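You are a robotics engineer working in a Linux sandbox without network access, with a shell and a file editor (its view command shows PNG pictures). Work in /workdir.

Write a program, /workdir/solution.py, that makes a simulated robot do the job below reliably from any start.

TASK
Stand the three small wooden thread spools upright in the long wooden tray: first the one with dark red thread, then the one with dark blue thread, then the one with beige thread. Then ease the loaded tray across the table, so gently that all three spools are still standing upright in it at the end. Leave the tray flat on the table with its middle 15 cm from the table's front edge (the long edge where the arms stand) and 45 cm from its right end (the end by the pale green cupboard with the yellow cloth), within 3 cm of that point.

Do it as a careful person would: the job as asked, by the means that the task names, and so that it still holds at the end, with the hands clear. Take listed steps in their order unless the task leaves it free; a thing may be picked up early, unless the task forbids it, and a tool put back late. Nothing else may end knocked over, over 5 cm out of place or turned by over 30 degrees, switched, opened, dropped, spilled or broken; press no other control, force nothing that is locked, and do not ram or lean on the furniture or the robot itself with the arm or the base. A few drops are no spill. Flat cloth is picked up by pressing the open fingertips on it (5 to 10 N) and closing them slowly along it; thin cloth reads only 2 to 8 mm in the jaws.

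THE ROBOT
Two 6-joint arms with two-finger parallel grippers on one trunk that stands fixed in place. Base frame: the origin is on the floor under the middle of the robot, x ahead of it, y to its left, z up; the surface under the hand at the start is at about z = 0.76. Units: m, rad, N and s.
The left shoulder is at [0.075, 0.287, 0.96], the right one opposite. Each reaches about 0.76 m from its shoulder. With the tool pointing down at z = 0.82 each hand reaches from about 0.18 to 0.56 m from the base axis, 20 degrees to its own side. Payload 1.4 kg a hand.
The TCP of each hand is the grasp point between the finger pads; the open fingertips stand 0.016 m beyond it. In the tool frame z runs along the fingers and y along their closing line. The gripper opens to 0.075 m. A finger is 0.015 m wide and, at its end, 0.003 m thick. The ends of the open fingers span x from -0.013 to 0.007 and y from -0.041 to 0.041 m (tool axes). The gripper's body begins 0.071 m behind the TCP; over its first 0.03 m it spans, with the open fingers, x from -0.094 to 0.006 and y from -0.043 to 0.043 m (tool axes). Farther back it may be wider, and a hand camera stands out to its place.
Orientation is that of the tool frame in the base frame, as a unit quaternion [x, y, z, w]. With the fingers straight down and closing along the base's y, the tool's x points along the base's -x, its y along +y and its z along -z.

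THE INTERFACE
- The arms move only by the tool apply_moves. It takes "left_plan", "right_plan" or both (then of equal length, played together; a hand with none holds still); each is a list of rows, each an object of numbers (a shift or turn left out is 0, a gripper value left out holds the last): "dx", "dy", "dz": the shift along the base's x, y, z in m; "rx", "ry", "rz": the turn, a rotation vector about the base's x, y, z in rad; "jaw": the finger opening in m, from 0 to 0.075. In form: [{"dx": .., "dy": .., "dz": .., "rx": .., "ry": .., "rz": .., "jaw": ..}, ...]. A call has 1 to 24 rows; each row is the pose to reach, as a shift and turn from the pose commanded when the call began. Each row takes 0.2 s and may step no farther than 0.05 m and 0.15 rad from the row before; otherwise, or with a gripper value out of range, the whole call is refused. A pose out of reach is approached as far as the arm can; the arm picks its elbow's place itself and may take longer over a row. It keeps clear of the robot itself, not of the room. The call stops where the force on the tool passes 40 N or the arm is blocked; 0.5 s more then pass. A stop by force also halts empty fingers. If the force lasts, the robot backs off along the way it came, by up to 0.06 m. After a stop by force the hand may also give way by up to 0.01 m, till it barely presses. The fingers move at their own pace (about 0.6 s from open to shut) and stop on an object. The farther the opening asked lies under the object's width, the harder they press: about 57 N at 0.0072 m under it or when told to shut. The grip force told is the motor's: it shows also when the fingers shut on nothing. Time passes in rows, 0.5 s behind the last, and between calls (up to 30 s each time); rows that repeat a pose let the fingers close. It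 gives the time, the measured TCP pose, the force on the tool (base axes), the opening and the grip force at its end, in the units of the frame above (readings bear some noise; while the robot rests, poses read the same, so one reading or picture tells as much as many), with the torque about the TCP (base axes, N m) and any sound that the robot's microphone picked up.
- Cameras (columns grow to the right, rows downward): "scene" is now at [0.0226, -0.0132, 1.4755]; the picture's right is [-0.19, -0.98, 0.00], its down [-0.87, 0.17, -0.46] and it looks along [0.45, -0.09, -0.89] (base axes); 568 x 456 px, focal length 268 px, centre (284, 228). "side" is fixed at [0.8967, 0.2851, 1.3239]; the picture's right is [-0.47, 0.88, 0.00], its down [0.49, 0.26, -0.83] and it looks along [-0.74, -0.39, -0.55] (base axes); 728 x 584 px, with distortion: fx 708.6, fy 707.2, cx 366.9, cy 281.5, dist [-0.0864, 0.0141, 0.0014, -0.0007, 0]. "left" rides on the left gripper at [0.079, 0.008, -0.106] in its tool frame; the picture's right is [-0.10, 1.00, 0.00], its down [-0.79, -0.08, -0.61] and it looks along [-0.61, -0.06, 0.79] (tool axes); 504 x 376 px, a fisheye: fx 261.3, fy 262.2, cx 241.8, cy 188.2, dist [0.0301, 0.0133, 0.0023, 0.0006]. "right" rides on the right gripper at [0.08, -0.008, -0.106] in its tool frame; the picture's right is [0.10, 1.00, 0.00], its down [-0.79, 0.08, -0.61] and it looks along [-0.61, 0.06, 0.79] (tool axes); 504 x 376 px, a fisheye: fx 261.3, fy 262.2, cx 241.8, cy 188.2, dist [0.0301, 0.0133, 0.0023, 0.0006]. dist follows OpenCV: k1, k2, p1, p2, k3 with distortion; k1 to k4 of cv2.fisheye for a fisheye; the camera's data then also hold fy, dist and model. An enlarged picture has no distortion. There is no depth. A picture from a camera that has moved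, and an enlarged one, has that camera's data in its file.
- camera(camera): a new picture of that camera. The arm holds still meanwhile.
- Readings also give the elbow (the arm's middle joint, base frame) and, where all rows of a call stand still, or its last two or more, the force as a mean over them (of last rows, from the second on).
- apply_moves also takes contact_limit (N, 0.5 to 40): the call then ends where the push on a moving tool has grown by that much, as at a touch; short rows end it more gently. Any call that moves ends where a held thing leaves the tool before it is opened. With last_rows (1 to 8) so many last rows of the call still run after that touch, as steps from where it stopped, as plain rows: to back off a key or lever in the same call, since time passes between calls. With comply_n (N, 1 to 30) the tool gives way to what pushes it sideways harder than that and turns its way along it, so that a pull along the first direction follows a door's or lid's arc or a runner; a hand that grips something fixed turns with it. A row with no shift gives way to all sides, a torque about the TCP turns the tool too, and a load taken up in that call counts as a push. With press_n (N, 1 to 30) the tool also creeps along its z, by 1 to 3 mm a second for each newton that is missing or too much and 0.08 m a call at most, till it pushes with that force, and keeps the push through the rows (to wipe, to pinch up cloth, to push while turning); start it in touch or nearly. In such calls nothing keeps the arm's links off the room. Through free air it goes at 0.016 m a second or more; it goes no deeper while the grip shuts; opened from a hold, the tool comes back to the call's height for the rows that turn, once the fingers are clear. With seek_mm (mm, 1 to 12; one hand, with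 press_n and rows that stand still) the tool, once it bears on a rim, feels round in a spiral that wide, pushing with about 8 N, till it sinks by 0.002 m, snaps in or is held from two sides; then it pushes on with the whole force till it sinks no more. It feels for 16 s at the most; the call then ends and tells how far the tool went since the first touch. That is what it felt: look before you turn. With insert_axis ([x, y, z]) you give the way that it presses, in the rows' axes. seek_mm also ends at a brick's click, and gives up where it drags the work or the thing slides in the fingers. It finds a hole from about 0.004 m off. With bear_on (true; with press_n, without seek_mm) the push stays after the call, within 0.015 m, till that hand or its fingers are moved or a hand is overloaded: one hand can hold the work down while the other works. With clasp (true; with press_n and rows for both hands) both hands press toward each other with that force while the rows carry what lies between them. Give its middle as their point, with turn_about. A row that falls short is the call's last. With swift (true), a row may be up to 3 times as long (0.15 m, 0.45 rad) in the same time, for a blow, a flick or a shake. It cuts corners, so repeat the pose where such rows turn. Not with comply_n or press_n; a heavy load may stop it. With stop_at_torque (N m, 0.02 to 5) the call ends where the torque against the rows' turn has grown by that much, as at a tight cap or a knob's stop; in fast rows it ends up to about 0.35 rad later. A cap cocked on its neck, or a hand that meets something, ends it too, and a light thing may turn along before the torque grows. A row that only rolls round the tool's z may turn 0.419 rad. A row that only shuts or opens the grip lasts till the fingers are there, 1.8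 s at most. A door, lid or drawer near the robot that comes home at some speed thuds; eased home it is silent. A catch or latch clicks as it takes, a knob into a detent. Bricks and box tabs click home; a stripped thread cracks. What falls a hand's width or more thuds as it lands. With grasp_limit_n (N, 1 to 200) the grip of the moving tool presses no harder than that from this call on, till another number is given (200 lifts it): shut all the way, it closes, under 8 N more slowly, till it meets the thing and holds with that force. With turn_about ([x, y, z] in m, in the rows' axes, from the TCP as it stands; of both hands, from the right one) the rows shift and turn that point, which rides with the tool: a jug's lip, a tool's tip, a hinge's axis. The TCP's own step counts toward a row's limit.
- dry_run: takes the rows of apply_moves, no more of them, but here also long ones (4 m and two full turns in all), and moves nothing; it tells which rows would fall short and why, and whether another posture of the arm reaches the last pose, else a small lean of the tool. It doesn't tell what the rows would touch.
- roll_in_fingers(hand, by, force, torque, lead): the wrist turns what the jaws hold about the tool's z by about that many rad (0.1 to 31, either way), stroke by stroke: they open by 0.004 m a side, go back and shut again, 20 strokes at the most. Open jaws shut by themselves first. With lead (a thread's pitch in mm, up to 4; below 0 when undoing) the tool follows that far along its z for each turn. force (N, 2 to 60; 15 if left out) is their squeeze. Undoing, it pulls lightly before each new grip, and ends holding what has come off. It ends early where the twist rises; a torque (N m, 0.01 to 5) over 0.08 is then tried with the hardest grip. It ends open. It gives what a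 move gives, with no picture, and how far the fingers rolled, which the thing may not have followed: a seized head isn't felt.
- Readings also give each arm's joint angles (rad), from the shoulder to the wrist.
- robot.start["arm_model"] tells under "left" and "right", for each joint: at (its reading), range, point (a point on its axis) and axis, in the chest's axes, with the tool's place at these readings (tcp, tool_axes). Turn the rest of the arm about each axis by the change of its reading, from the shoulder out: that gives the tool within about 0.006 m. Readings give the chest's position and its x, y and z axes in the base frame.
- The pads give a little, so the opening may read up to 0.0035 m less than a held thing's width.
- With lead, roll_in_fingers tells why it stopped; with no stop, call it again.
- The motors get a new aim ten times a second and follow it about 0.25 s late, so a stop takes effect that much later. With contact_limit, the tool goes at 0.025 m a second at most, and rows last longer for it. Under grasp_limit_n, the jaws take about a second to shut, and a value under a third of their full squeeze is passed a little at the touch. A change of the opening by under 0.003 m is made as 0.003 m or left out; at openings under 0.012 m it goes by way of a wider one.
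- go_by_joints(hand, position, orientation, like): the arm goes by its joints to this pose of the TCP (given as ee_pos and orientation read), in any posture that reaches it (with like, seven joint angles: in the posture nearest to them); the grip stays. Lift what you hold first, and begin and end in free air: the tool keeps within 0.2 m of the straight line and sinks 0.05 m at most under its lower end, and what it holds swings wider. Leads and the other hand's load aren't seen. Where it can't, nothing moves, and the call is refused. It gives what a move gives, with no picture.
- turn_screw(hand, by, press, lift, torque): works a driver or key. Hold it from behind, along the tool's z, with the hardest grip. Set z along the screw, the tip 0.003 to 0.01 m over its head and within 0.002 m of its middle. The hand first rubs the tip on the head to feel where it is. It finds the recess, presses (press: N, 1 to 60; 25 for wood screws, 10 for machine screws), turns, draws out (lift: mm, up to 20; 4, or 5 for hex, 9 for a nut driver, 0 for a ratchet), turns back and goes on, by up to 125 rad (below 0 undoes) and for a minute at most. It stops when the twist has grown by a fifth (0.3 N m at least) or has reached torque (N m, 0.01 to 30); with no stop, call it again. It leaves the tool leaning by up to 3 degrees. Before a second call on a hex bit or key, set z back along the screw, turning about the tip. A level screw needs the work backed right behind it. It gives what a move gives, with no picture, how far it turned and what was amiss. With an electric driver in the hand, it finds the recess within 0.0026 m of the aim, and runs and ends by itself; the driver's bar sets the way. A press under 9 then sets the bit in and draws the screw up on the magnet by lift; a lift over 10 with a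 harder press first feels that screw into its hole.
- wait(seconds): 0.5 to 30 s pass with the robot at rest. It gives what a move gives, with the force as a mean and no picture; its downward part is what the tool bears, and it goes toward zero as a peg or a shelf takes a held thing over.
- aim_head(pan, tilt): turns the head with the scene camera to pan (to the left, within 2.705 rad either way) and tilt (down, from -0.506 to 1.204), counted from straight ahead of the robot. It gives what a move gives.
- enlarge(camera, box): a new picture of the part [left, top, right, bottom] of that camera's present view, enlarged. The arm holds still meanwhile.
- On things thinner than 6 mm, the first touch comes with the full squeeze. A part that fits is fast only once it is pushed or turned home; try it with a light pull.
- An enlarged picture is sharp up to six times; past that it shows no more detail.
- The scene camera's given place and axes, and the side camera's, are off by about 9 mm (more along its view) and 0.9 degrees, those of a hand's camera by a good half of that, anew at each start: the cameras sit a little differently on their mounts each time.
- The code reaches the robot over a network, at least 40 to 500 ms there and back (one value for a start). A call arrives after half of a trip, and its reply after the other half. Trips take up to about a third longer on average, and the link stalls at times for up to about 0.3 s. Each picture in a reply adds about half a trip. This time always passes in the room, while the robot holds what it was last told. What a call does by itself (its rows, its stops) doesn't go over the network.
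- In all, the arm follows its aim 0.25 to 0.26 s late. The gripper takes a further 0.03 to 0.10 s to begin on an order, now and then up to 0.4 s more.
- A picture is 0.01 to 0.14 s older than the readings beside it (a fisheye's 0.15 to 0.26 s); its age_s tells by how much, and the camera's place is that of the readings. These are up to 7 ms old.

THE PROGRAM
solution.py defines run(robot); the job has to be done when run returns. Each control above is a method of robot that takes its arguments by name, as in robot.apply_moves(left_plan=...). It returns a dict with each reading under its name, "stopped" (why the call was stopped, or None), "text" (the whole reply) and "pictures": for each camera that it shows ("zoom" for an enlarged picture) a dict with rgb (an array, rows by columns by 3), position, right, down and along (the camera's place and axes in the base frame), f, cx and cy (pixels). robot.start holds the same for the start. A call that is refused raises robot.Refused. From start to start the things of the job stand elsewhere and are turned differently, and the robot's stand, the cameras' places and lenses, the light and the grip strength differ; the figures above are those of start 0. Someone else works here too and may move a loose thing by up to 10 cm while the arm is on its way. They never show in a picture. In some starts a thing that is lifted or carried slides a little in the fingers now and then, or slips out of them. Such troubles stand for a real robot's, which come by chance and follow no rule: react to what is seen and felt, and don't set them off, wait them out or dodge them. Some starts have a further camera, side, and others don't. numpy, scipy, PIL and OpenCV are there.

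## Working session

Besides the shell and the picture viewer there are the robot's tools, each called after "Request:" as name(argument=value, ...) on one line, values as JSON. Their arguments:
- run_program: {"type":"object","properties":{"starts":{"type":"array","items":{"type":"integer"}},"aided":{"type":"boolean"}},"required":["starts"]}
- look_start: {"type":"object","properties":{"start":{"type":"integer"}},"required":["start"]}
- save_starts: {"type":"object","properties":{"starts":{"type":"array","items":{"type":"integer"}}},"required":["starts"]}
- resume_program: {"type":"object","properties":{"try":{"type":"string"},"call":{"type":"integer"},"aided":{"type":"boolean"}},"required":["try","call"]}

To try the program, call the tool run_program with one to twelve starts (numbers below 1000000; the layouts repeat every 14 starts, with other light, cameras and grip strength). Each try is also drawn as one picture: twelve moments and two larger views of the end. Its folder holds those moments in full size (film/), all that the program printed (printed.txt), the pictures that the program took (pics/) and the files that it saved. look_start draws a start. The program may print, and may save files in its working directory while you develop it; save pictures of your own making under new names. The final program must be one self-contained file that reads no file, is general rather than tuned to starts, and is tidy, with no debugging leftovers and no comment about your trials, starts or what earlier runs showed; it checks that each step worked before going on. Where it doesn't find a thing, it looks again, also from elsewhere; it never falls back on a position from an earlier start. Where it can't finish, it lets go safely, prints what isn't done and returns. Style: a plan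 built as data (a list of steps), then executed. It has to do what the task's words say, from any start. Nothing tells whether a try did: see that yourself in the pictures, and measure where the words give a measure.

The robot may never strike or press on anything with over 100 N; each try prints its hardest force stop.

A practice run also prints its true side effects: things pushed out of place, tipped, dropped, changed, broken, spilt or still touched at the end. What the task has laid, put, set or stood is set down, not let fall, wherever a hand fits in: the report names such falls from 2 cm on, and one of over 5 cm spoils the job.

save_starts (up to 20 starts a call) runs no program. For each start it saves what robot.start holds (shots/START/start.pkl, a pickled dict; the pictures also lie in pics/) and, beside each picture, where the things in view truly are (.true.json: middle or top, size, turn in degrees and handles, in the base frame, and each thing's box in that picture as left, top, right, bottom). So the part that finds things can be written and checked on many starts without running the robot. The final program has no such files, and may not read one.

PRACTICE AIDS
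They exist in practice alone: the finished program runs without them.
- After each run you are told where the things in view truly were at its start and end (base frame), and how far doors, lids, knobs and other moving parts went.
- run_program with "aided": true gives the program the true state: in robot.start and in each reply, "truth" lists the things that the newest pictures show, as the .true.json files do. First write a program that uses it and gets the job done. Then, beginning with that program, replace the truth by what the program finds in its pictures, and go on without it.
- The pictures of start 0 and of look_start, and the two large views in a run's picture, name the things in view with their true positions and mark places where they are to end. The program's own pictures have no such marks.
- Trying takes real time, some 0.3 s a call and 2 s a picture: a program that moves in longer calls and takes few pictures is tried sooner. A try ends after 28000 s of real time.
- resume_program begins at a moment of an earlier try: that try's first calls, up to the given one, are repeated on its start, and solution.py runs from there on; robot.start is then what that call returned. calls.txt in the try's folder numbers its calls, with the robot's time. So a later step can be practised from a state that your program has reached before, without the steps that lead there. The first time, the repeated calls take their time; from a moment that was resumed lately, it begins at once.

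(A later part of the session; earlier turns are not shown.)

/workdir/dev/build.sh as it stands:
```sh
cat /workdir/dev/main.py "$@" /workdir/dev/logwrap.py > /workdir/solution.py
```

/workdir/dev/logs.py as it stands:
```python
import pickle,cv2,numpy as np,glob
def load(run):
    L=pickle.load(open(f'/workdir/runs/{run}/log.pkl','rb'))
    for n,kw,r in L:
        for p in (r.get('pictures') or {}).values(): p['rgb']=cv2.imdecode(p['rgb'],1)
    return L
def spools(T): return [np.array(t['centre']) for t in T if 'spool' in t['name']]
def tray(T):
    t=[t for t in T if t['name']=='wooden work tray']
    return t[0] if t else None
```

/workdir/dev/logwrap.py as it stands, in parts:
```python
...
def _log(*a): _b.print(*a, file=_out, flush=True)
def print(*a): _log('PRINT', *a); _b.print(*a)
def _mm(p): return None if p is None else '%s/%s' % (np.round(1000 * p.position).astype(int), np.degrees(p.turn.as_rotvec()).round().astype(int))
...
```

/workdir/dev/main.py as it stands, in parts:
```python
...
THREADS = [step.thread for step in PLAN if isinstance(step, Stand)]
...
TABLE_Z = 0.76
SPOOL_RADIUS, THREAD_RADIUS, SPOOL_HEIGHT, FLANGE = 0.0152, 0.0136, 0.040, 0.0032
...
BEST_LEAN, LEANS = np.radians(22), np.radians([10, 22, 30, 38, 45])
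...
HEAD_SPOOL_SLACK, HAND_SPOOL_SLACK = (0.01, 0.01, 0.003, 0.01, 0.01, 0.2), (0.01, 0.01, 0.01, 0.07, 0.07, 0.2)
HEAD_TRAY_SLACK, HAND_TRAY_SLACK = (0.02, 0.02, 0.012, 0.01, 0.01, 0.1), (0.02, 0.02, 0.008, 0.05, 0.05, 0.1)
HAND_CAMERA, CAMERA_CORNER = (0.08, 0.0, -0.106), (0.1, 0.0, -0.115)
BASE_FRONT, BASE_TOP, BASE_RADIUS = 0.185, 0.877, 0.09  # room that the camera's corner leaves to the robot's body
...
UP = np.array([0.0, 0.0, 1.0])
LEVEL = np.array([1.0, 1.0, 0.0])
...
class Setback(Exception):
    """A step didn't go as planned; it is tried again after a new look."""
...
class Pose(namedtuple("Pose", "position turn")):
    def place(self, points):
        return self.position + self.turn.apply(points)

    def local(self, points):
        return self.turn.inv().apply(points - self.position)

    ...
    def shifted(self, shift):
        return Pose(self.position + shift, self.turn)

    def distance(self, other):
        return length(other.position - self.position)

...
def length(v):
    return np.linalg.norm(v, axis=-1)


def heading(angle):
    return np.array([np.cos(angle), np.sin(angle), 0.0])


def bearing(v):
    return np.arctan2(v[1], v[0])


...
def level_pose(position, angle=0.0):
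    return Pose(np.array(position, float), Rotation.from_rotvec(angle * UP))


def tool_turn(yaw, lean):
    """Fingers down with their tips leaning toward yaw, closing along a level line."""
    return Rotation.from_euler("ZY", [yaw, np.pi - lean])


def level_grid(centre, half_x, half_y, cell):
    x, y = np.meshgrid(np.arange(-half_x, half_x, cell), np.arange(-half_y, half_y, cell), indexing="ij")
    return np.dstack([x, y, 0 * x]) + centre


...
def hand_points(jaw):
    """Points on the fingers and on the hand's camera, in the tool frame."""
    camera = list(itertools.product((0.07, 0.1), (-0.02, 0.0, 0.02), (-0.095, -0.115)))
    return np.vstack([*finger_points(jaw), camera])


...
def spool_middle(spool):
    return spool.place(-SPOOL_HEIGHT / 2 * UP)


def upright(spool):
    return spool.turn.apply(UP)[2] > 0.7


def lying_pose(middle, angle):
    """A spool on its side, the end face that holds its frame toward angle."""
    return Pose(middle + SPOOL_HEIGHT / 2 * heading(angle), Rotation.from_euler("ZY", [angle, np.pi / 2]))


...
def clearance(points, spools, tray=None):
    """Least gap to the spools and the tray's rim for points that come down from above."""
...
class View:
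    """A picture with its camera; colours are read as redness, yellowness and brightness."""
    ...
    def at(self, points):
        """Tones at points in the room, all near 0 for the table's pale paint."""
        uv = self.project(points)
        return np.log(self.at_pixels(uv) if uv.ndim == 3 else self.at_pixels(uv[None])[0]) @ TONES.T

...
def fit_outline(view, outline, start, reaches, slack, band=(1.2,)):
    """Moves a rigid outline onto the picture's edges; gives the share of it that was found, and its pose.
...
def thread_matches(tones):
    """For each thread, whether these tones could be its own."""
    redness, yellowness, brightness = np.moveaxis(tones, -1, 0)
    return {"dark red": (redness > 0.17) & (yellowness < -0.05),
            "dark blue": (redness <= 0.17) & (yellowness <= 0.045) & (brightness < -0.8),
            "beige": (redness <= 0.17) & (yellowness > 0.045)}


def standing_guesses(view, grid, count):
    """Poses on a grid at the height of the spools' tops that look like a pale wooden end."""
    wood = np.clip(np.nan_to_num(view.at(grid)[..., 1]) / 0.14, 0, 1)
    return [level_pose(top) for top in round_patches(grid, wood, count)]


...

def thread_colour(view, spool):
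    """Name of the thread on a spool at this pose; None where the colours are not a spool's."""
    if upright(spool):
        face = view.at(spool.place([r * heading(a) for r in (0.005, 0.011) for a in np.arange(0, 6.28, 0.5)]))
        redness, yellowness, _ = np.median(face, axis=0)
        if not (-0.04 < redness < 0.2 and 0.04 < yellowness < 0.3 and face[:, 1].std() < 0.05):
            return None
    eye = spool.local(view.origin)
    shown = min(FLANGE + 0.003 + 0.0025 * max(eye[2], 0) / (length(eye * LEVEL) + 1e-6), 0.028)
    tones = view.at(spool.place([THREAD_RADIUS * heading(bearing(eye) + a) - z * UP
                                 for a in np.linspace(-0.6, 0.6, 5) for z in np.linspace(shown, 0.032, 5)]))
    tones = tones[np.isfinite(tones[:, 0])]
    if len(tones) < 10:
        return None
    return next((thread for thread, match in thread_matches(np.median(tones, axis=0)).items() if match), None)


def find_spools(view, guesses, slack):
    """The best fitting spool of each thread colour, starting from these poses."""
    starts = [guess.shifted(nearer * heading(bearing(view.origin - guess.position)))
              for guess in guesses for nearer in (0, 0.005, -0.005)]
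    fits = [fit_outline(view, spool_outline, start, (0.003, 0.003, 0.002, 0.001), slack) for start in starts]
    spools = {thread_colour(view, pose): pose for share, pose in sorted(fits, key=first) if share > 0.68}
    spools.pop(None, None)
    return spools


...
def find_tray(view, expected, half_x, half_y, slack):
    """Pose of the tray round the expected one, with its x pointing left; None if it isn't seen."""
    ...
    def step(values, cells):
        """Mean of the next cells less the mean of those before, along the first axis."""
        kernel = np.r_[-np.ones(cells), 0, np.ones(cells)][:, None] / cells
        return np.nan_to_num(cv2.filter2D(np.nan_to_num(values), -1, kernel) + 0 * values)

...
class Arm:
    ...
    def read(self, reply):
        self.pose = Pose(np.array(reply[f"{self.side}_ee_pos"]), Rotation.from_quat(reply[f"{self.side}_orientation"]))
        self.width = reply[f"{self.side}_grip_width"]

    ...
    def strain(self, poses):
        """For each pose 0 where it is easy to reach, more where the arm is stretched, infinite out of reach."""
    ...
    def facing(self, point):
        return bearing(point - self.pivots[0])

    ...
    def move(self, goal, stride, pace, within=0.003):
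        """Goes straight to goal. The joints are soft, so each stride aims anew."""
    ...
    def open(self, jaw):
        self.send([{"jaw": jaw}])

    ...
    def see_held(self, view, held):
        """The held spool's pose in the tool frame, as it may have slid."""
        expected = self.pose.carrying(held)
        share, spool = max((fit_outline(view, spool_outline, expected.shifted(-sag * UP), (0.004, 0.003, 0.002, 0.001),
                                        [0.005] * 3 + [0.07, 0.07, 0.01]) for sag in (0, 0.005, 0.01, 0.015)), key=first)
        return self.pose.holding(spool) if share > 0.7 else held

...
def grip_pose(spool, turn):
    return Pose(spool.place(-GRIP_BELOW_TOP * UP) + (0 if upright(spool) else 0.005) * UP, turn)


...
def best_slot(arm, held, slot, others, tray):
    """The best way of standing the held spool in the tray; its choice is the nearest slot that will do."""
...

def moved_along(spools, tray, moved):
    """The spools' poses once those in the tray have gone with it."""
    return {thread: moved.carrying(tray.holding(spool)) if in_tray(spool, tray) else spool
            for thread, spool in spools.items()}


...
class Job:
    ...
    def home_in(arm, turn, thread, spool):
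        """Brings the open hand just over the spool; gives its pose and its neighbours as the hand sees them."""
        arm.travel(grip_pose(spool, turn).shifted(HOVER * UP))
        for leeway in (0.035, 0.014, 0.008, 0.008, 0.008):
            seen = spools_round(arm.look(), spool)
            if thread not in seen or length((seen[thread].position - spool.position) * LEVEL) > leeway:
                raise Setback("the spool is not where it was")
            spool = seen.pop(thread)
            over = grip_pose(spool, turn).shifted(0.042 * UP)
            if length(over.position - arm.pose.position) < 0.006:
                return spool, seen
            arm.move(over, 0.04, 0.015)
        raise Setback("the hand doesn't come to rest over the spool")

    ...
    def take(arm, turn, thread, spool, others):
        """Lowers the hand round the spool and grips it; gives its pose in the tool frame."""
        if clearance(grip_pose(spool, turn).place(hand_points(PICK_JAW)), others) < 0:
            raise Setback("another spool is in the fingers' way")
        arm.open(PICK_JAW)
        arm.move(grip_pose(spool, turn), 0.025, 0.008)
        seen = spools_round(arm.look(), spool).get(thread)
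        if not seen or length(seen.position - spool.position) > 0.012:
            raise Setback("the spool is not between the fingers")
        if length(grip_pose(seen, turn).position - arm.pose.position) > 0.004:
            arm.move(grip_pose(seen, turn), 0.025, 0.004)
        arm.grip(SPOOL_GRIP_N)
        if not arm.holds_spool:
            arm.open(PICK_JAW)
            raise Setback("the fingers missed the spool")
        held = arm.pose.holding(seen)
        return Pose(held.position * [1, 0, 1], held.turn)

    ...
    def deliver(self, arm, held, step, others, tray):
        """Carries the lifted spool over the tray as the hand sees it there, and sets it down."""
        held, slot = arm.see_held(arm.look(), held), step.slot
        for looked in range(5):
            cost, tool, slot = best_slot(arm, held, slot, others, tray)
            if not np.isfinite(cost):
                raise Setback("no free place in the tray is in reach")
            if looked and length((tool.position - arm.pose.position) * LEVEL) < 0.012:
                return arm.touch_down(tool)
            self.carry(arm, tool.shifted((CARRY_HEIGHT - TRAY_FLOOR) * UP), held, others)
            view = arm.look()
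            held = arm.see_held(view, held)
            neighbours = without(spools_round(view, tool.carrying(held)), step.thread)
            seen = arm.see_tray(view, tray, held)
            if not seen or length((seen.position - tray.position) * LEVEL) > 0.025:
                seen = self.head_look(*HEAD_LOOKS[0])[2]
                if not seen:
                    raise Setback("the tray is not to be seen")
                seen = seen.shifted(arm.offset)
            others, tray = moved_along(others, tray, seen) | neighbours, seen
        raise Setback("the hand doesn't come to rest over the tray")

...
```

```bash
cd /workdir/runs; for s in 1 4 5 6; do echo == $s; n=$(grep -n "toppled on" 014_start$s/out.txt | head -1 | cut -d: -f1); tail -n +$n 014_start$s/out.txt | grep -v "calibrate\|find_table\|aim_head\|enlarge\| [lr] d\[" | head -$([ $s = 5 ] && echo 20 || echo 30) | cut -c1-165 | awk '!/scene truth/ || !seen[$4 $5 $6 $7 $8]++' | grep -v "find_tray.*\[ 0  0 9" | uniq; done
```

```text
== 1
PRINT Stand(thread='beige', slot=-0.075): toppled on purpose; looking again
121 scene truth [552 110 784] [554  30 784] [434 -55 776] [547  36 767]
    find_spools {'dark red': '[550  99 800]/[0 0 0]', 'beige': '[421 -59 800]/[0 0 0]', 'dark blue': '[551  19 800]/[0 0 0]'} [0.85, 0.84, 0.83, 0.8, 0.8]
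124 right truth [552 110 784] [554  30 784] [434 -55 776] [547  36 767]
    find_spools {} [0.78, 0.77, 0.76, 0.7, 0.57]
PRINT Stand(thread='beige', slot=-0.075): the spool is not where it was; looking again
    find_spools {'beige': '[421 -59 800]/[0 0 0]', 'dark red': '[549  99 800]/[0 0 0]', 'dark blue': '[551  19 800]/[0 0 0]'} [0.85, 0.84, 0.82, 0.81, 0.8]
130 right truth [552 110 784] [554  30 784] [434 -55 776] [547  36 767]
    find_spools {} [0.76, 0.7, 0.63, 0.59, 0.55]
PRINT Stand(thread='beige', slot=-0.075): the spool is not where it was; looking again
    find_spools {'dark blue': '[552  19 800]/[0 0 0]', 'beige': '[421 -59 800]/[0 0 0]', 'dark red': '[549  99 801]/[0 0 0]'} [0.96, 0.82, 0.82, 0.82, 0.8]
136 right truth [552 110 784] [554  30 784] [434 -55 776] [547  36 767]
    find_spools {} [0.73, 0.66, 0.63, 0.63, 0.62]
PRINT Stand(thread='beige', slot=-0.075): the spool is not where it was; looking again
    find_spools {'dark blue': '[552  19 800]/[0 0 0]', 'dark red': '[550  99 800]/[0 0 0]', 'beige': '[422 -60 800]/[0 0 0]'} [0.86, 0.84, 0.83, 0.82, 0.8]
PRINT Not done: [Stand(thread='beige', slot=-0.075), Slide(from_front=0.15, from_right=0.45)]
== 4
PRINT Stand(thread='beige', slot=-0.075): toppled on purpose; looking again
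113 scene truth [532 129 784] [533  56 784] [345 -15 780] [528  58 767]
    find_spools {'dark red': '[544 124 800]/[0 0 0]', 'dark blue': '[545  51 800]/[0 0 0]', 'beige': '[352 -20 801]/[0 0 0]'} [1.0, 1.0, 1.0, 0.87, 0.81]
116 right truth [532 129 784] [533  56 784] [345 -15 780] [528  58 767]
    find_spools {'beige': '[343   5 806]/[1 1 0]'} [0.95, 0.95, 0.95, 0.52, 0.46]
119 right truth [532 129 784] [533  56 784] [345 -15 780] [528  58 767]
    find_spools {'beige': '[339   1 805]/[3 0 0]'} [0.93, 0.93, 0.93, 0.93, 0.86]
123 right truth [532 129 784] [533  56 784] [345 -15 780] [528  58 767]
    find_spools {'beige': '[339   1 806]/[3 0 0]'} [0.95, 0.95, 0.95, 0.95, 0.95]
128 right truth [532 129 784] [533  56 784] [345 -15 780] [528  58 767]
    find_spools {'beige': '[338  -3 806]/[3 0 0]'} [0.98, 0.98, 0.98, 0.94, 0.9]
133 right truth [532 129 784] [533  56 784] [343 -14 811] [528  58 767]
    see_held [ -3   0 -15]/[  61 -149   -8] -> [ -3   0 -15]/[  61 -152   -9] [0.99, 0.63]
140 right truth [532 129 784] [533  56 784] [521 -13 805] [528  58 767]
    see_held [ -3   0 -15]/[  61 -152   -9] -> [ -5   0 -15]/[  60 -150  -10] [0.97, 0.64]
    find_spools {'beige': '[549  21 806]/[0 4 0]'} [0.79, 0.72, 0.71, 0.68, 0.67]
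    find_tray [532  70 773]/[ 3 -3 87] [0.97, 0.97]
    touch_down goal [526  -7 797]/[-43 148  10] reached [530  -6 801]/[-42 147  11]
    find_spools {'dark red': '[544 124 800]/[0 0 0]', 'dark blue': '[545  51 800]/[0 0 0]', 'beige': '[543 -20 800]/[0 0 0]'} [0.98, 0.97, 0.97, 0.81, 0.79]
160 right truth [532 129 784] [533  56 784] [532 -14 784] [528  58 767]
    find_spools {'beige': '[544   0 809]/[2 2 0]'} [0.99, 0.86, 0.61, 0.59, 0.57]
    find_tray [539  71 773]/[ 2 -4 87] [0.96, 0.96]
163 right truth [532 129 784] [533  56 784] [532 -14 784] [528  58 767]
    find_spools {'beige': '[539  -1 811]/[ 3 -1  0]'} [0.89, 0.87, 0.86, 0.66, 0.65]
    find_tray [543  71 766]/[-2 -5 87] [0.88, 0.83]
174 scene truth [490  33 784] [486 -44 784] [ 481 -114  784] [479 -42 767]
    find_tray [486 -48 751]/[ 0  0 89] [0.9, 0.9]
== 5
PRINT Stand(thread='dark red', slot=0.075): toppled on purpose; looking again
34 scene truth [501 121 780] [352 -21 780] [ 381 -152  780] [483  59 767]
    find_spools {'dark blue': '[367 -25 800]/[0 0 0]', 'beige': '[ 397 -155  800]/[0 0 0]'} [0.97, 0.97, 0.96, 0.92, 0.92]
    find_spools {} [0.74, 0.72, 0.71, 0.7, 0.7]
    find_spools {'dark blue': '[365 -25 800]/[0 0 0]', 'beige': '[ 395 -154  800]/[0 0 0]'} [0.95, 0.93, 0.87, 0.85, 0.69]
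    find_spools {'dark blue': '[370 -19 800]/[0 0 0]', 'beige': '[ 400 -149  800]/[0 0 0]'} [0.98, 0.95, 0.9, 0.8, 0.77]
    find_spools {'beige': '[ 395 -161  800]/[0 0 0]', 'dark blue': '[365 -31 800]/[0 0 0]'} [0.98, 0.97, 0.9, 0.89, 0.85]
    find_spools {'dark red': '[505 132 775]/[-103   39  103]', 'dark blue': '[552 130 776]/[-17  89  17]'} [0.92, 0.91, 0.88, 0.88, 0.87]
PRINT Stand(thread='dark red', slot=0.075): no hand can take the spool to the tray; looking again
== 6
PRINT Stand(thread='dark red', slot=0.075): toppled on purpose; looking again
44 scene truth [322 151 776] [332 -23 780] [ 309 -151  780] [426 -13 767]
    find_spools {'dark blue': '[327 -16 800]/[0 0 0]', 'beige': '[ 306 -146  800]/[0 0 0]'} [0.98, 0.98, 0.96, 0.96, 0.92]
    find_spools {} [0.66, 0.66, 0.64, 0.58, 0.58]
    find_spools {'dark blue': '[329 -17 800]/[0 0 0]', 'beige': '[ 309 -147  800]/[0 0 0]'} [0.98, 0.98, 0.95, 0.94, 0.91]
    find_spools {'dark blue': '[326 -20 800]/[0 0 0]', 'beige': '[ 306 -148  801]/[0 0 0]'} [0.97, 0.95, 0.94, 0.94, 0.87]
    find_spools {'dark blue': '[327 -15 800]/[0 0 0]', 'beige': '[ 306 -144  800]/[0 0 0]'} [0.99, 0.98, 0.94, 0.93, 0.93]
    find_spools {'dark red': '[312 177 776]/[-71  69  70]'} [1.0, 0.99, 0.98, 0.84, 0.76]
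58 left truth [322 151 776] [332 -23 780] [ 309 -151  780] [426 -13 767]
    find_spools {'dark red': '[321 170 768]/[-71  68  71]'} [0.98, 0.97, 0.51, 0.47, 0.46]
61 left truth [322 151 776] [332 -23 780] [ 309 -151  780] [426 -13 767]
    find_spools {'dark red': '[319 171 769]/[-71  68  71]'} [0.95, 0.94, 0.75, 0.7, 0.69]
68 left truth [322 151 776] [332 -23 780] [ 309 -151  780] [426 -13 767]
    find_spools {'dark red': '[319 172 769]/[-71  68  72]'} [0.97, 0.97, 0.7, 0.69, 0.51]
73 left truth [317 152 802] [332 -23 780] [ 309 -151  780] [426 -13 767]
    see_held [-17   0  -2]/[   0 -121   -2] -> [-28  -1  16]/[   0 -121   -2] [1.0, 1.0]
80 left truth [408  76 816] [332 -23 780] [ 309 -151  780] [426 -13 767]
    see_held [-28  -1  16]/[   0 -121   -2] -> [-30  -1  17]/[   0 -122    0] [0.81, 0.67]
    find_spools {'dark blue': '[332 -24 804]/[-1  0  0]'} [0.95, 0.86, 0.82, 0.73, 0.67]
    find_tray [421 -12 763]/[ 0  2 91] [0.78, 0.78]
    touch_down goal [400  77 796]/[ 39 130 -16] reached [406  74 792]/[ 39 129 -17]
```

```bash
cd /workdir/dev; cat > t20.py <<'EOF'
import sys; sys.path.insert(0,'.')
from logs import *
from PIL import Image
def pic(run,n):
    return list(load(run)[n][2]['pictures'].values())[0]['rgb']
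ims=[pic('014_start1',122),pic('014_start1',124),pic('014_start5',35),pic('014_start6',68),pic('014_start6',73),pic('014_start6',80)]
ims=[cv2.resize(i,(560,400),interpolation=cv2.INTER_CUBIC) for i in ims]
Image.fromarray(np.vstack([np.hstack(ims[:3]),np.hstack(ims[3:])])).save('/tmp/a.png')
EOF
python3 t20.py; n=$(grep -n "^58 " ../runs/014_start6/out.txt | cut -d: -f1); sed -n "$n,$((n+42))p" ../runs/014_start6/out.txt | grep " [lr] d\[" | cut -c1-120
```

```text
59 84.1 l d[  3.5  -3.8 -24.6] at[318.5 159.1 839.7] err[ 0.2 -0.4 -0.3] F[-0.9 -0.3  2.3] w74.7 
60 85.2 l d[  3.3  -3.3 -24.4] at[321.3 153.9 816.9] err[-0.5 -1.9  1.6] F[-0.8  0.8  1.8] w74.7 
62 87.0 l d[0 0 0] at[320.8 153.8 815.8] err[-0.5 -0.1 -1.1] F[3.  1.1 1.1] w62.9 
63 88.4 l d[ -0.4   1.6 -21.1] at[320.7 155.  795.5] err[ 0.3 -0.4  0.8] F[-0.5 -0.2  2. ] w62.9 
64 89.6 l d[ -0.6   2.1 -21.9] at[319.5 156.5 777.3] err[-0.6 -0.6  3.7] F[-0.4 -0.5  4.7] w62.9 
65 90.4 l d[ 0.6  0.6 -3.7] at[319.2 155.9 777.2] err[-0.9 -1.2  3.6] F[-1.4  1.7  7.9] w62.9 
66 91.2 l d[ 0.9  1.2 -3.6] at[319.2 156.  776.7] err[-0.9 -1.1  3.1] F[-2.7  2.7 11.4] w62.9 
67 92.0 l d[ 0.9  1.1 -3.1] at[319.2 156.2 776. ] err[-0.9 -0.9  2.4] F[0.1 7.  9.4] w62.9 
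69 96.3 l d[0 0 0] at[318.1 156.1 776. ] err[-1.1 -0.1  0. ] F[-2.5  4.9 11. ] w29.6 
70 97.4 l d[ 0.   0.  10.3] at[318.5 155.6 776.8] err[ 0.4 -0.5 -9.5] F[1.6 2.  0. ] w29.6 
71 98.8 l d[-0.4  0.5 19.9] at[318.1 160.4 789.6] err[ 0.   4.3 -7.1] F[-0.2 -0.1 -3.3] w29.6 
72 100.0 l d[ 0.  -4.3 17.4] at[316.8 157.5 804.7] err[-1.3  1.4 -2.3] F[-0.1 -0.4 -1.6] w29.6 
74 101.9 l d[ 18.  -16.3   3.4] at[333.6 142.9 807.8] err[-1.2  1.7 -0.3] F[ 1.5  0.3 -1.1] w29.6 
75 103.7 l d[ 19.2 -18.    3.8] at[353.5 124.9 811.4] err[ 0.7  0.  -0.2] F[ 1.4  0.  -2.1] w29.6 
76 105.4 l d[ 17.4 -16.4   3.6] at[371.3 108.9 813.9] err[ 0.4  0.4 -1.1] F[ 5.3 -0.6 -2.7] w29.6 
77 107.0 l d[ 17.6 -16.7   4.5] at[392.5  90.5 821.8] err[ 3.6 -1.7  3.4] F[-0.9  0.1  0.1] w29.6 
78 108.7 l d[ 14.4 -14.6   0. ] at[410.3  75.1 826.7] err[ 3.4 -0.8  4.9] F[-1.5  0.9  2. ] w29.6 
79 109.5 l d[-3.4  0.8 -4.9] at[406.2  75.  822.1] err[-0.7 -0.9  0.3] F[-1.1  1.4  2.8] w29.6 
81 111.3 l d[ -2.9   1.  -10.6] at[402.6  76.6 812.3] err[-0.7  0.6  0.8] F[0.4 0.  2.8] w29.6 
82 112.5 l d[ -2.2   0.3 -11.4] at[400.5  77.  801.3] err[0.1 0.1 0.4] F[0.2 0.5 2.4] w29.6 
83 113.5 l d[ 0.  0. -4.] at[401.4  76.7 796.8] err[ 0.9 -0.3 -0.5] F[0.  1.3 2.8] w29.6 
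84 114.6 l d[ 0.  0. -4.] at[401.8  76.1 792.9] err[ 0.4 -0.6  0.1] F[0.1 1.2 2.7] w29.6 
85 115.6 l d[ 0.  0. -4.] at[403.   75.6 792.7] err[ 1.2 -0.5  3.8] F[-0.1  0.4  3.6] w29.6 
86 116.6 l d[ 0.  0. -4.] at[406.3  73.6 792.3] err[ 3.3 -2.   3.6] F[-0.6 -0.1  6.4] w29.6 
87 118.1 l d[0 0 0] at[406.2  73.6 792.6] err[-0.1  0.   0.3] F[-0.1  0.5  0.1] w56.6 
88 119.1 l d[0.  0.  9.3] at[399.   78.6 786.9] err[ -7.2   5.  -15. ] F[ 2.8 -1.5 -4.3] w56.6 
89 120.7 l d[ 7.2 -5.  24.4] at[403.5  74.9 808.9] err[-2.7  1.3 -2.4] F[ 0.5  1.5 -3.8] w56.6 
90 122.0 l d[ 2.7 -1.3 11.8] at[407.2  74.2 821.2] err[1.  0.6 0.6] F[ 2.6 -1.7 -2.8] w56.6 
```

View /tmp/a.png

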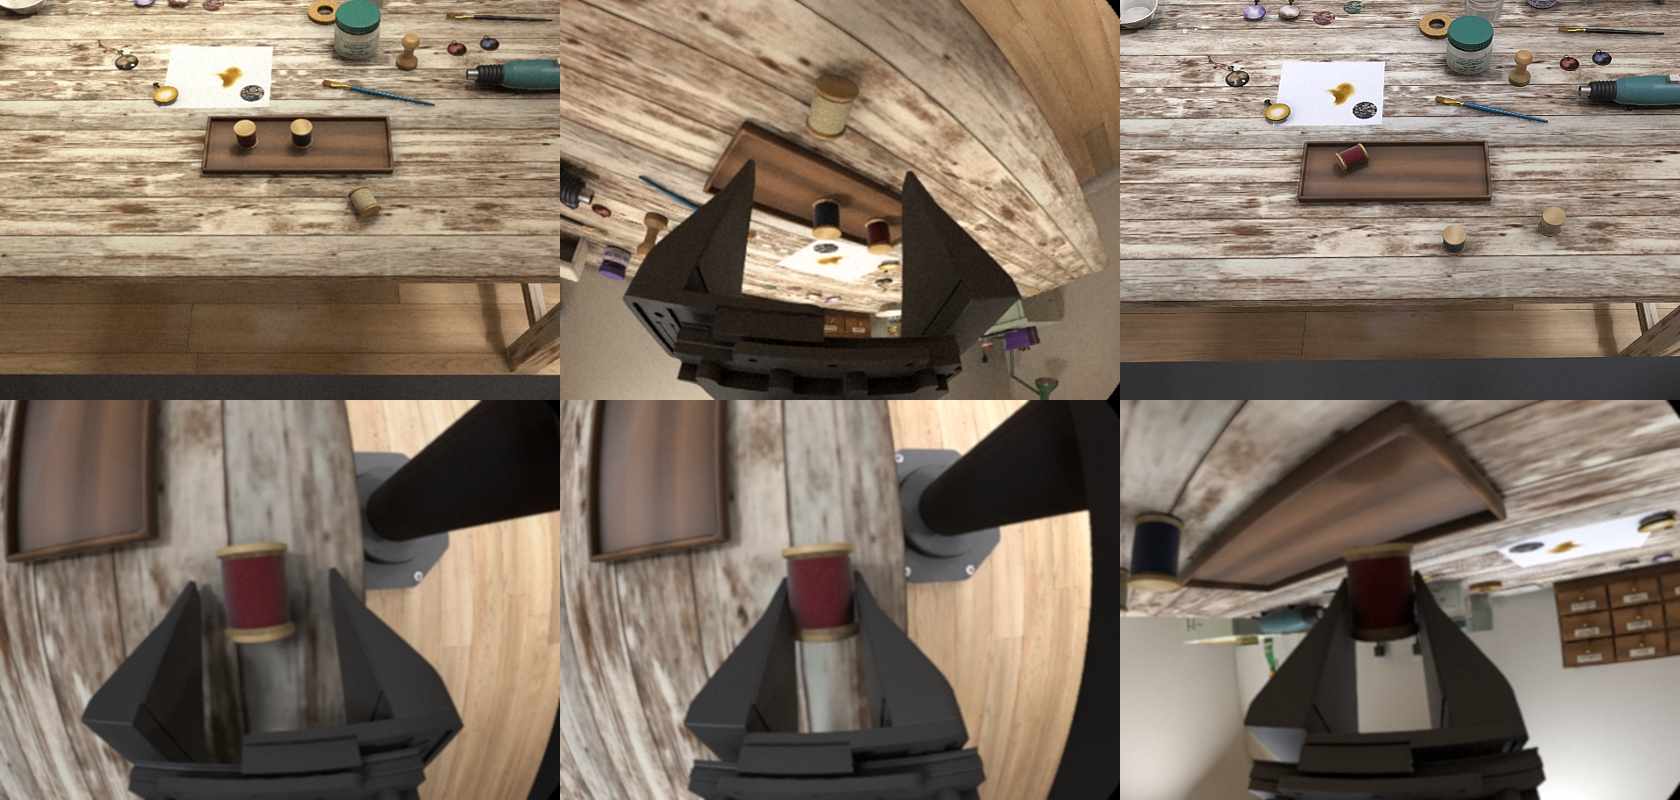

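```bash
cd /workdir/dev; nproc; cat > t24.py <<'EOF'
import sys,os; sys.path.insert(0,'.')
os.environ['OMP_NUM_THREADS']='1'; os.environ['OPENBLAS_NUM_THREADS']='1'
from logs import *
from main import *
from multiprocessing import Pool
def work(run):
    cv2.setNumThreads(1)
    L=load(run); out=[]; seen=set()
    for i,(n,kw,r) in enumerate(L):
        if n!='enlarge' or not L[i-1][2].get('truth'): continue
        T=L[i-1][2]['truth']; 
        if i>2 and L[i-2][0]=='apply_moves' and L[i-2][2].get('left_grip_width',1)*L[i-2][2].get('right_grip_width',1)<0.003: continue
        whole=View(L[i-1][2]['pictures']['scene']); v=View(r['pictures']['zoom'],white=whole.white)
        tr=find_tray(v,level_pose([0.48,0.04,TABLE_Z],np.pi/2),0.24,0.39,HEAD_TRAY_SLACK)
        if not tr or not tray(T): continue
        v.origin=v.origin-(tr.position[2]-TABLE_Z)*UP
        off=(tr.position-tray(T)['centre'])*LEVEL
        for k,c in enumerate(spools(T)):
            key=(k,tuple(np.round(c*100)),tuple(kw['box']))
            if key in seen: continue
            seen.add(key)
            lying=abs(c[2]-0.776)<0.002 or (abs(c[2]-0.7795)<0.002 and abs(c[0]-tray(T)['centre'][0])<0.05 and abs(c[1]-tray(T)['centre'][1])<0.13)
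            g=standing_guesses(v,level_grid((c+off)*LEVEL+0.8*UP,0.04,0.04,0.0015),2)
            starts=[x.shifted(d*heading(bearing(v.origin-x.position))) for x in g for d in (0,0.005,-0.005)]
            if not starts: continue
            s,p=max((fit_outline(v,spool_outline,x,(0.003,0.003,0.002,0.001),HEAD_SPOOL_SLACK) for x in starts),key=first)
            m=spool_middle(p); m=m+(m-v.origin)*0.005/(v.origin[2]-m[2])
            sl,pl=max((fit_outline(v,spool_outline,lying_pose(m,a),(0.003,0.003,0.002,0.001),HEAD_SPOOL_SLACK) for a in np.radians(np.arange(0,180,20))),key=first)
            face=v.at(p.place([r*heading(a) for r in (0.005,0.011) for a in np.arange(0,6.28,0.5)]))
            eye=p.local(v.origin); shown=min(FLANGE+0.003+0.0025*max(eye[2],0)/(length(eye*LEVEL)+1e-6),0.028)
            t=v.at(p.place([THREAD_RADIUS*heading(bearing(eye)+a)-z*UP for a in np.linspace(-0.6,0.6,5) for z in np.linspace(shown,0.032,5)]))
            out.append((run,i,k,lying,s,sl,thread_colour(v,p),thread_colour(v,pl),np.median(face,0),face.std(0),np.median(t,0)))
    return out
if __name__=='__main__':
    runs=[os.path.basename(r) for pat in sys.argv[1:] for r in sorted(glob.glob('/workdir/runs/'+pat+'_*'))]
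    with Pool(4) as P: R=sum(P.map(work,runs),[])
    pickle.dump(R,open('/tmp/t24.pkl','wb'))
    np.set_printoptions(precision=2,suppress=True,linewidth=200)
    for r in R:
        if r[3]: print(r[0],r[1],r[2],'%.2f %.2f'%r[4:6],*r[6:])
    for k in range(3):
        S=[r for r in R if not r[3] and r[2]==k and r[6]]
        A=np.array([np.r_[r[4],r[5],r[4]-r[5],r[8],r[9],r[10],r[8]-r[10]] for r in S])
        print(k,len(S)); print(np.percentile(A,[0,3,50,97,100],axis=0))
EOF
time python3 t24.py 012 013 014
```

```text
2
014_start1 122 2 0.80 0.74 beige beige [ 0.02  0.13 -0.38] [0.02 0.02 0.2 ] [ 0.1   0.07 -1.13]
014_start5 35 0 0.60 0.53 None None [ 0.18  0.02 -0.89] [0.21 0.31 0.27] [ 0.18 -0.04 -1.31]
014_start5 37 0 0.53 0.44 None dark red [ 0.21 -0.04 -1.03] [0.29 0.42 0.33] [ 0.17 -0.05 -1.35]
014_start5 42 0 0.66 0.43 None dark blue [ 0.21  0.01 -1.44] [0.15 0.21 0.25] [ 0.17 -0.05 -0.7 ]
014_start5 45 0 0.58 0.53 None None [ 0.2  -0.03 -0.85] [0.22 0.32 0.29] [ 0.18 -0.03 -1.38]
014_start5 48 0 0.57 0.55 None None [ 0.18 -0.03 -0.85] [0.22 0.31 0.28] [ 0.2  -0.05 -1.39]
014_start5 55 0 0.59 0.51 None None [ 0.2  -0.01 -1.06] [0.23 0.34 0.3 ] [ 0.17 -0.05 -1.31]
014_start5 58 0 0.61 0.38 None dark blue [ 0.21  0.02 -1.46] [0.14 0.2  0.26] [ 0.17 -0.03 -0.71]
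014_start5 63 0 0.59 0.73 None dark blue [ 0.19 -0.05 -0.9 ] [0.25 0.37 0.28] [ 0.23  0.01 -1.45]
014_start5 84 0 0.57 0.56 None None [ 0.19  0.01 -0.93] [0.22 0.32 0.32] [ 0.18 -0.04 -1.34]
014_start6 45 0 0.43 0.53 None None [ 0.    0.02 -0.35] [0.13 0.1  0.33] [ 0.    0.   -0.24]
014_start6 47 0 0.45 0.43 None None [ 0.08  0.03 -0.44] [0.26 0.31 0.37] [-0.02 -0.   -0.17]
014_start6 52 0 0.51 0.52 None None [ 0.09  0.02 -0.47] [0.29 0.33 0.44] [-0.01 -0.   -0.22]
014_start6 55 0 0.45 0.47 None None [ 0.09  0.03 -0.42] [0.25 0.29 0.38] [-0.01 -0.   -0.13]
0 89
[[ 0.77  0.5  -0.14  0.06  0.11 -0.27  0.01  0.01  0.04 -0.02 -0.42 -2.04 -0.47  0.21  0.81]
 [ 0.78  0.6  -0.11  0.07  0.12 -0.26  0.01  0.01  0.05  0.23 -0.37 -2.   -0.46  0.33  0.96]
 [ 0.86  0.76  0.1   0.08  0.16 -0.2   0.02  0.02  0.07  0.38 -0.28 -1.68 -0.3   0.44  1.47]
 [ 0.99  0.94  0.36  0.1   0.19 -0.12  0.02  0.03  0.08  0.53 -0.17 -1.11 -0.14  0.53  1.82]
 [ 1.    0.95  0.48  0.1   0.2  -0.1   0.03  0.03  0.09  0.55 -0.09 -1.01  0.1   0.57  1.87]]
1 99
[[ 0.8   0.5  -0.09  0.05  0.1  -0.26  0.01  0.01  0.05 -0.05 -0.14 -2.17 -0.04  0.01  0.96]
 [ 0.83  0.58 -0.03  0.06  0.1  -0.23  0.01  0.02  0.06 -0.04 -0.13 -2.09 -0.02  0.17  1.01]
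 [ 0.93  0.75  0.17  0.07  0.13 -0.16  0.02  0.02  0.06  0.   -0.09 -1.63  0.07  0.22  1.5 ]
 [ 1.    0.9   0.4   0.08  0.16 -0.07  0.02  0.03  0.07  0.09 -0.04 -1.12  0.11  0.26  1.9 ]
 [ 1.    0.92  0.49  0.09  0.16 -0.06  0.02  0.03  0.07  0.09  0.11 -1.02  0.14  0.28  2.01]]
2 98
[[ 0.85  0.46  0.06  0.06  0.09 -0.31  0.01  0.01  0.04  0.05  0.08 -1.51 -0.08 -0.03  0.38]
 [ 0.94  0.55  0.08  0.07  0.1  -0.3   0.01  0.01  0.04  0.06  0.09 -1.44 -0.08 -0.03  0.45]
 [ 0.99  0.7   0.26  0.08  0.12 -0.21  0.01  0.01  0.06  0.1   0.12 -1.13 -0.02  0.01  0.92]
 [ 1.    0.92  0.43  0.1   0.15 -0.12  0.02  0.03  0.07  0.15  0.15 -0.58  0.03  0.05  1.22]
 [ 1.    0.94  0.53  0.1   0.16 -0.08  0.02  0.03  0.08  0.17  0.16 -0.52  0.03  0.05  1.31]]
real	0m46.155s
user	1m22.406s
sys	0m0.657s
```

```bash
cd /workdir/dev; python3 - <<'EOF'
s=open('main.py').read()
def rep(a,b,n=1):
    global s
    assert s.count(a)==n,(a,s.count(a))
    s=s.replace(a,b)
def between(a,b,new):
    global s
    i=s.index(a); j=s.index(b,i); s=s[:i]+new+s[j:]
between('def thread_colour','def find_spools','''def thread_colour(view, spool):
    """Name of the thread on a spool at this pose; None where the colours are not a spool's."""
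    eye = spool.local(view.origin)
    near_side = [heading(bearing(eye) + a) for a in np.linspace(-0.6, 0.6, 5)]
    if upright(spool):
        face = view.at(spool.place([r * heading(a) for r in (0.005, 0.011) for a in np.arange(0, 6.28, 0.5)]))
        (redness, yellowness, _), spread = np.median(face, axis=0), face.std(0)
        # Only a hand close by shades the end face unevenly.
        wooden = (-0.04 < redness < 0.2 and 0.04 < yellowness < 0.3 and spread[1] < 0.05
                  and (spread[2] < 0.14 or view.fisheye is not None))
    else:
        wooden = all(np.median(view.at(spool.place([SPOOL_RADIUS * out - z * UP for out in near_side]))[:, 1]) > 0.02
                     for z in (FLANGE / 2, SPOOL_HEIGHT - FLANGE / 2))
    shown = min(FLANGE + 0.003 + 0.0025 * max(eye[2], 0) / (length(eye * LEVEL) + 1e-6), 0.028)
    tones = view.at(spool.place([THREAD_RADIUS * out - z * UP for out in near_side for z in np.linspace(shown, 0.032, 5)]))
    tones = tones[np.isfinite(tones[:, 0])]
    if not wooden or len(tones) < 10:
        return None
    return next((thread for thread, match in thread_matches(np.median(tones, axis=0)).items() if match), None)


''')
rep('(0 if upright(spool) else 0.005)','(0 if upright(spool) else 0.009)')
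rep('''        share, spool = max((fit_outline(view, spool_outline, expected.shifted(-sag * UP), (0.004, 0.003, 0.002, 0.001),
                                        [0.005] * 3 + [0.07, 0.07, 0.01]) for sag in (0, 0.005, 0.01, 0.015)), key=first)
''','''        fits = [fit_outline(view, spool_outline, expected.shifted(-sag * UP), (0.004, 0.003, 0.002, 0.001), HELD_SLACK)
                for sag in (0, 0.005, 0.01, 0.015)]
        share, spool = max(fits, key=lambda fit: fit[0] - 5 * fit[1].distance(expected))
''')
rep('''HAND_CAMERA, CAMERA_CORNER =''','''HELD_SLACK = (0.005, 0.005, 0.005, 0.07, 0.07, 0.01)
HAND_CAMERA, CAMERA_CORNER =''')
rep('''            if thread not in seen or length((seen[thread].position - spool.position) * LEVEL) > leeway:
''','''            if not (thread in seen and same_place(seen[thread], spool, leeway)):
''')
rep('''        if not seen or length(seen.position - spool.position) > 0.012:
''','''        if not (seen and same_place(seen, spool, 0.012)):
''')
rep('''def moved_along(''','''def same_place(seen, expected, leeway):
    """Whether a thing is within leeway of where it was expected, seen from above, and lies the same way up."""
    return (length((seen.position - expected.position) * LEVEL) < leeway
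            and seen.turn.apply(UP) @ expected.turn.apply(UP) > 0.9)


def moved_along(''')
rep('''            if not seen or length((seen.position - tray.position) * LEVEL) > 0.025:
''','''            if not (seen and same_place(seen, tray, 0.025)):
''')
open('main.py','w').write(s)
EOF
cat > topple.py <<'EOF'


# dev only: lets one spool fall over, to practise the recovery
_deliver, _choose, _LEANS = Job.deliver, Job.choose_way, LEANS
_state = {}
def _dice(self):
    rng = np.random.default_rng(int(abs(self.robot.start['pictures']['scene']['position'][0]) * 1e6) % 100000)
    return THREADS[rng.integers(3)], rng.choice([0.0, 0.3, 1.0]), rng.uniform(-1.3, 1.3)
def _choosing(self, step, scene):
    global BEST_LEAN
    keep = BEST_LEAN
    if step.thread == _dice(self)[0] and not _state: BEST_LEAN = 5.0
    try: r = _choose(self, step, scene)
    finally: BEST_LEAN = keep
    _log('WAY', r[0].side, np.degrees(r[1].as_euler('ZYX')).round(), _mm(r[2]), _mm(r[3]))
    return r
def _toppling(self, arm, held, step, others, tray):
    victim, share, swing = _dice(self)
    if step.thread != victim or _state: return _deliver(self, arm, held, step, others, tray)
    _state['done'] = 1
    goal = best_slot(arm, held, step.slot, others, tray).tool
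    p = (arm.pose.position + share * (goal.position - arm.pose.position)) * LEVEL + 0.795 * UP
    axis = held.turn.apply(UP); plumb = np.arctan2(-axis[0], -axis[2])
    for sw in (swing, swing / 2, 0, np.sign(swing) * 1.3, -np.sign(swing) * 1.3):
        pose = Pose(p, tool_turn(arm.facing(p) + sw, plumb - np.radians(54)))
        if np.isfinite(arm.strain([pose, pose.shifted(0.05 * UP)]).max()) and clearance(pose.place(hand_points(0.07)), others) > 0.005: break
    else: return _deliver(self, arm, held, step, others, tray)
    print('TOPPLE', victim, share, round(sw, 2))
    arm.move(Pose(p + 0.055 * UP, arm.pose.turn), 0.05, 0.02)
    arm.move(pose.shifted(0.055 * UP), 0.05, 0.02)
    arm.move(pose, 0.05, 0.02)
    arm.open(0.06)
    raise Setback('toppled on purpose')
Job.deliver, Job.choose_way = _toppling, _choosing
def _stop(self, step, scene): raise SystemExit
Job.slide = lambda self, step, scene: None
_holds = holds
def holds(step, scene): return isinstance(step, Slide) or _holds(step, scene)
ATTEMPTS = 5
EOF
sh build.sh topple.py; python3 -c "import main"
```

```text
(no output)
```

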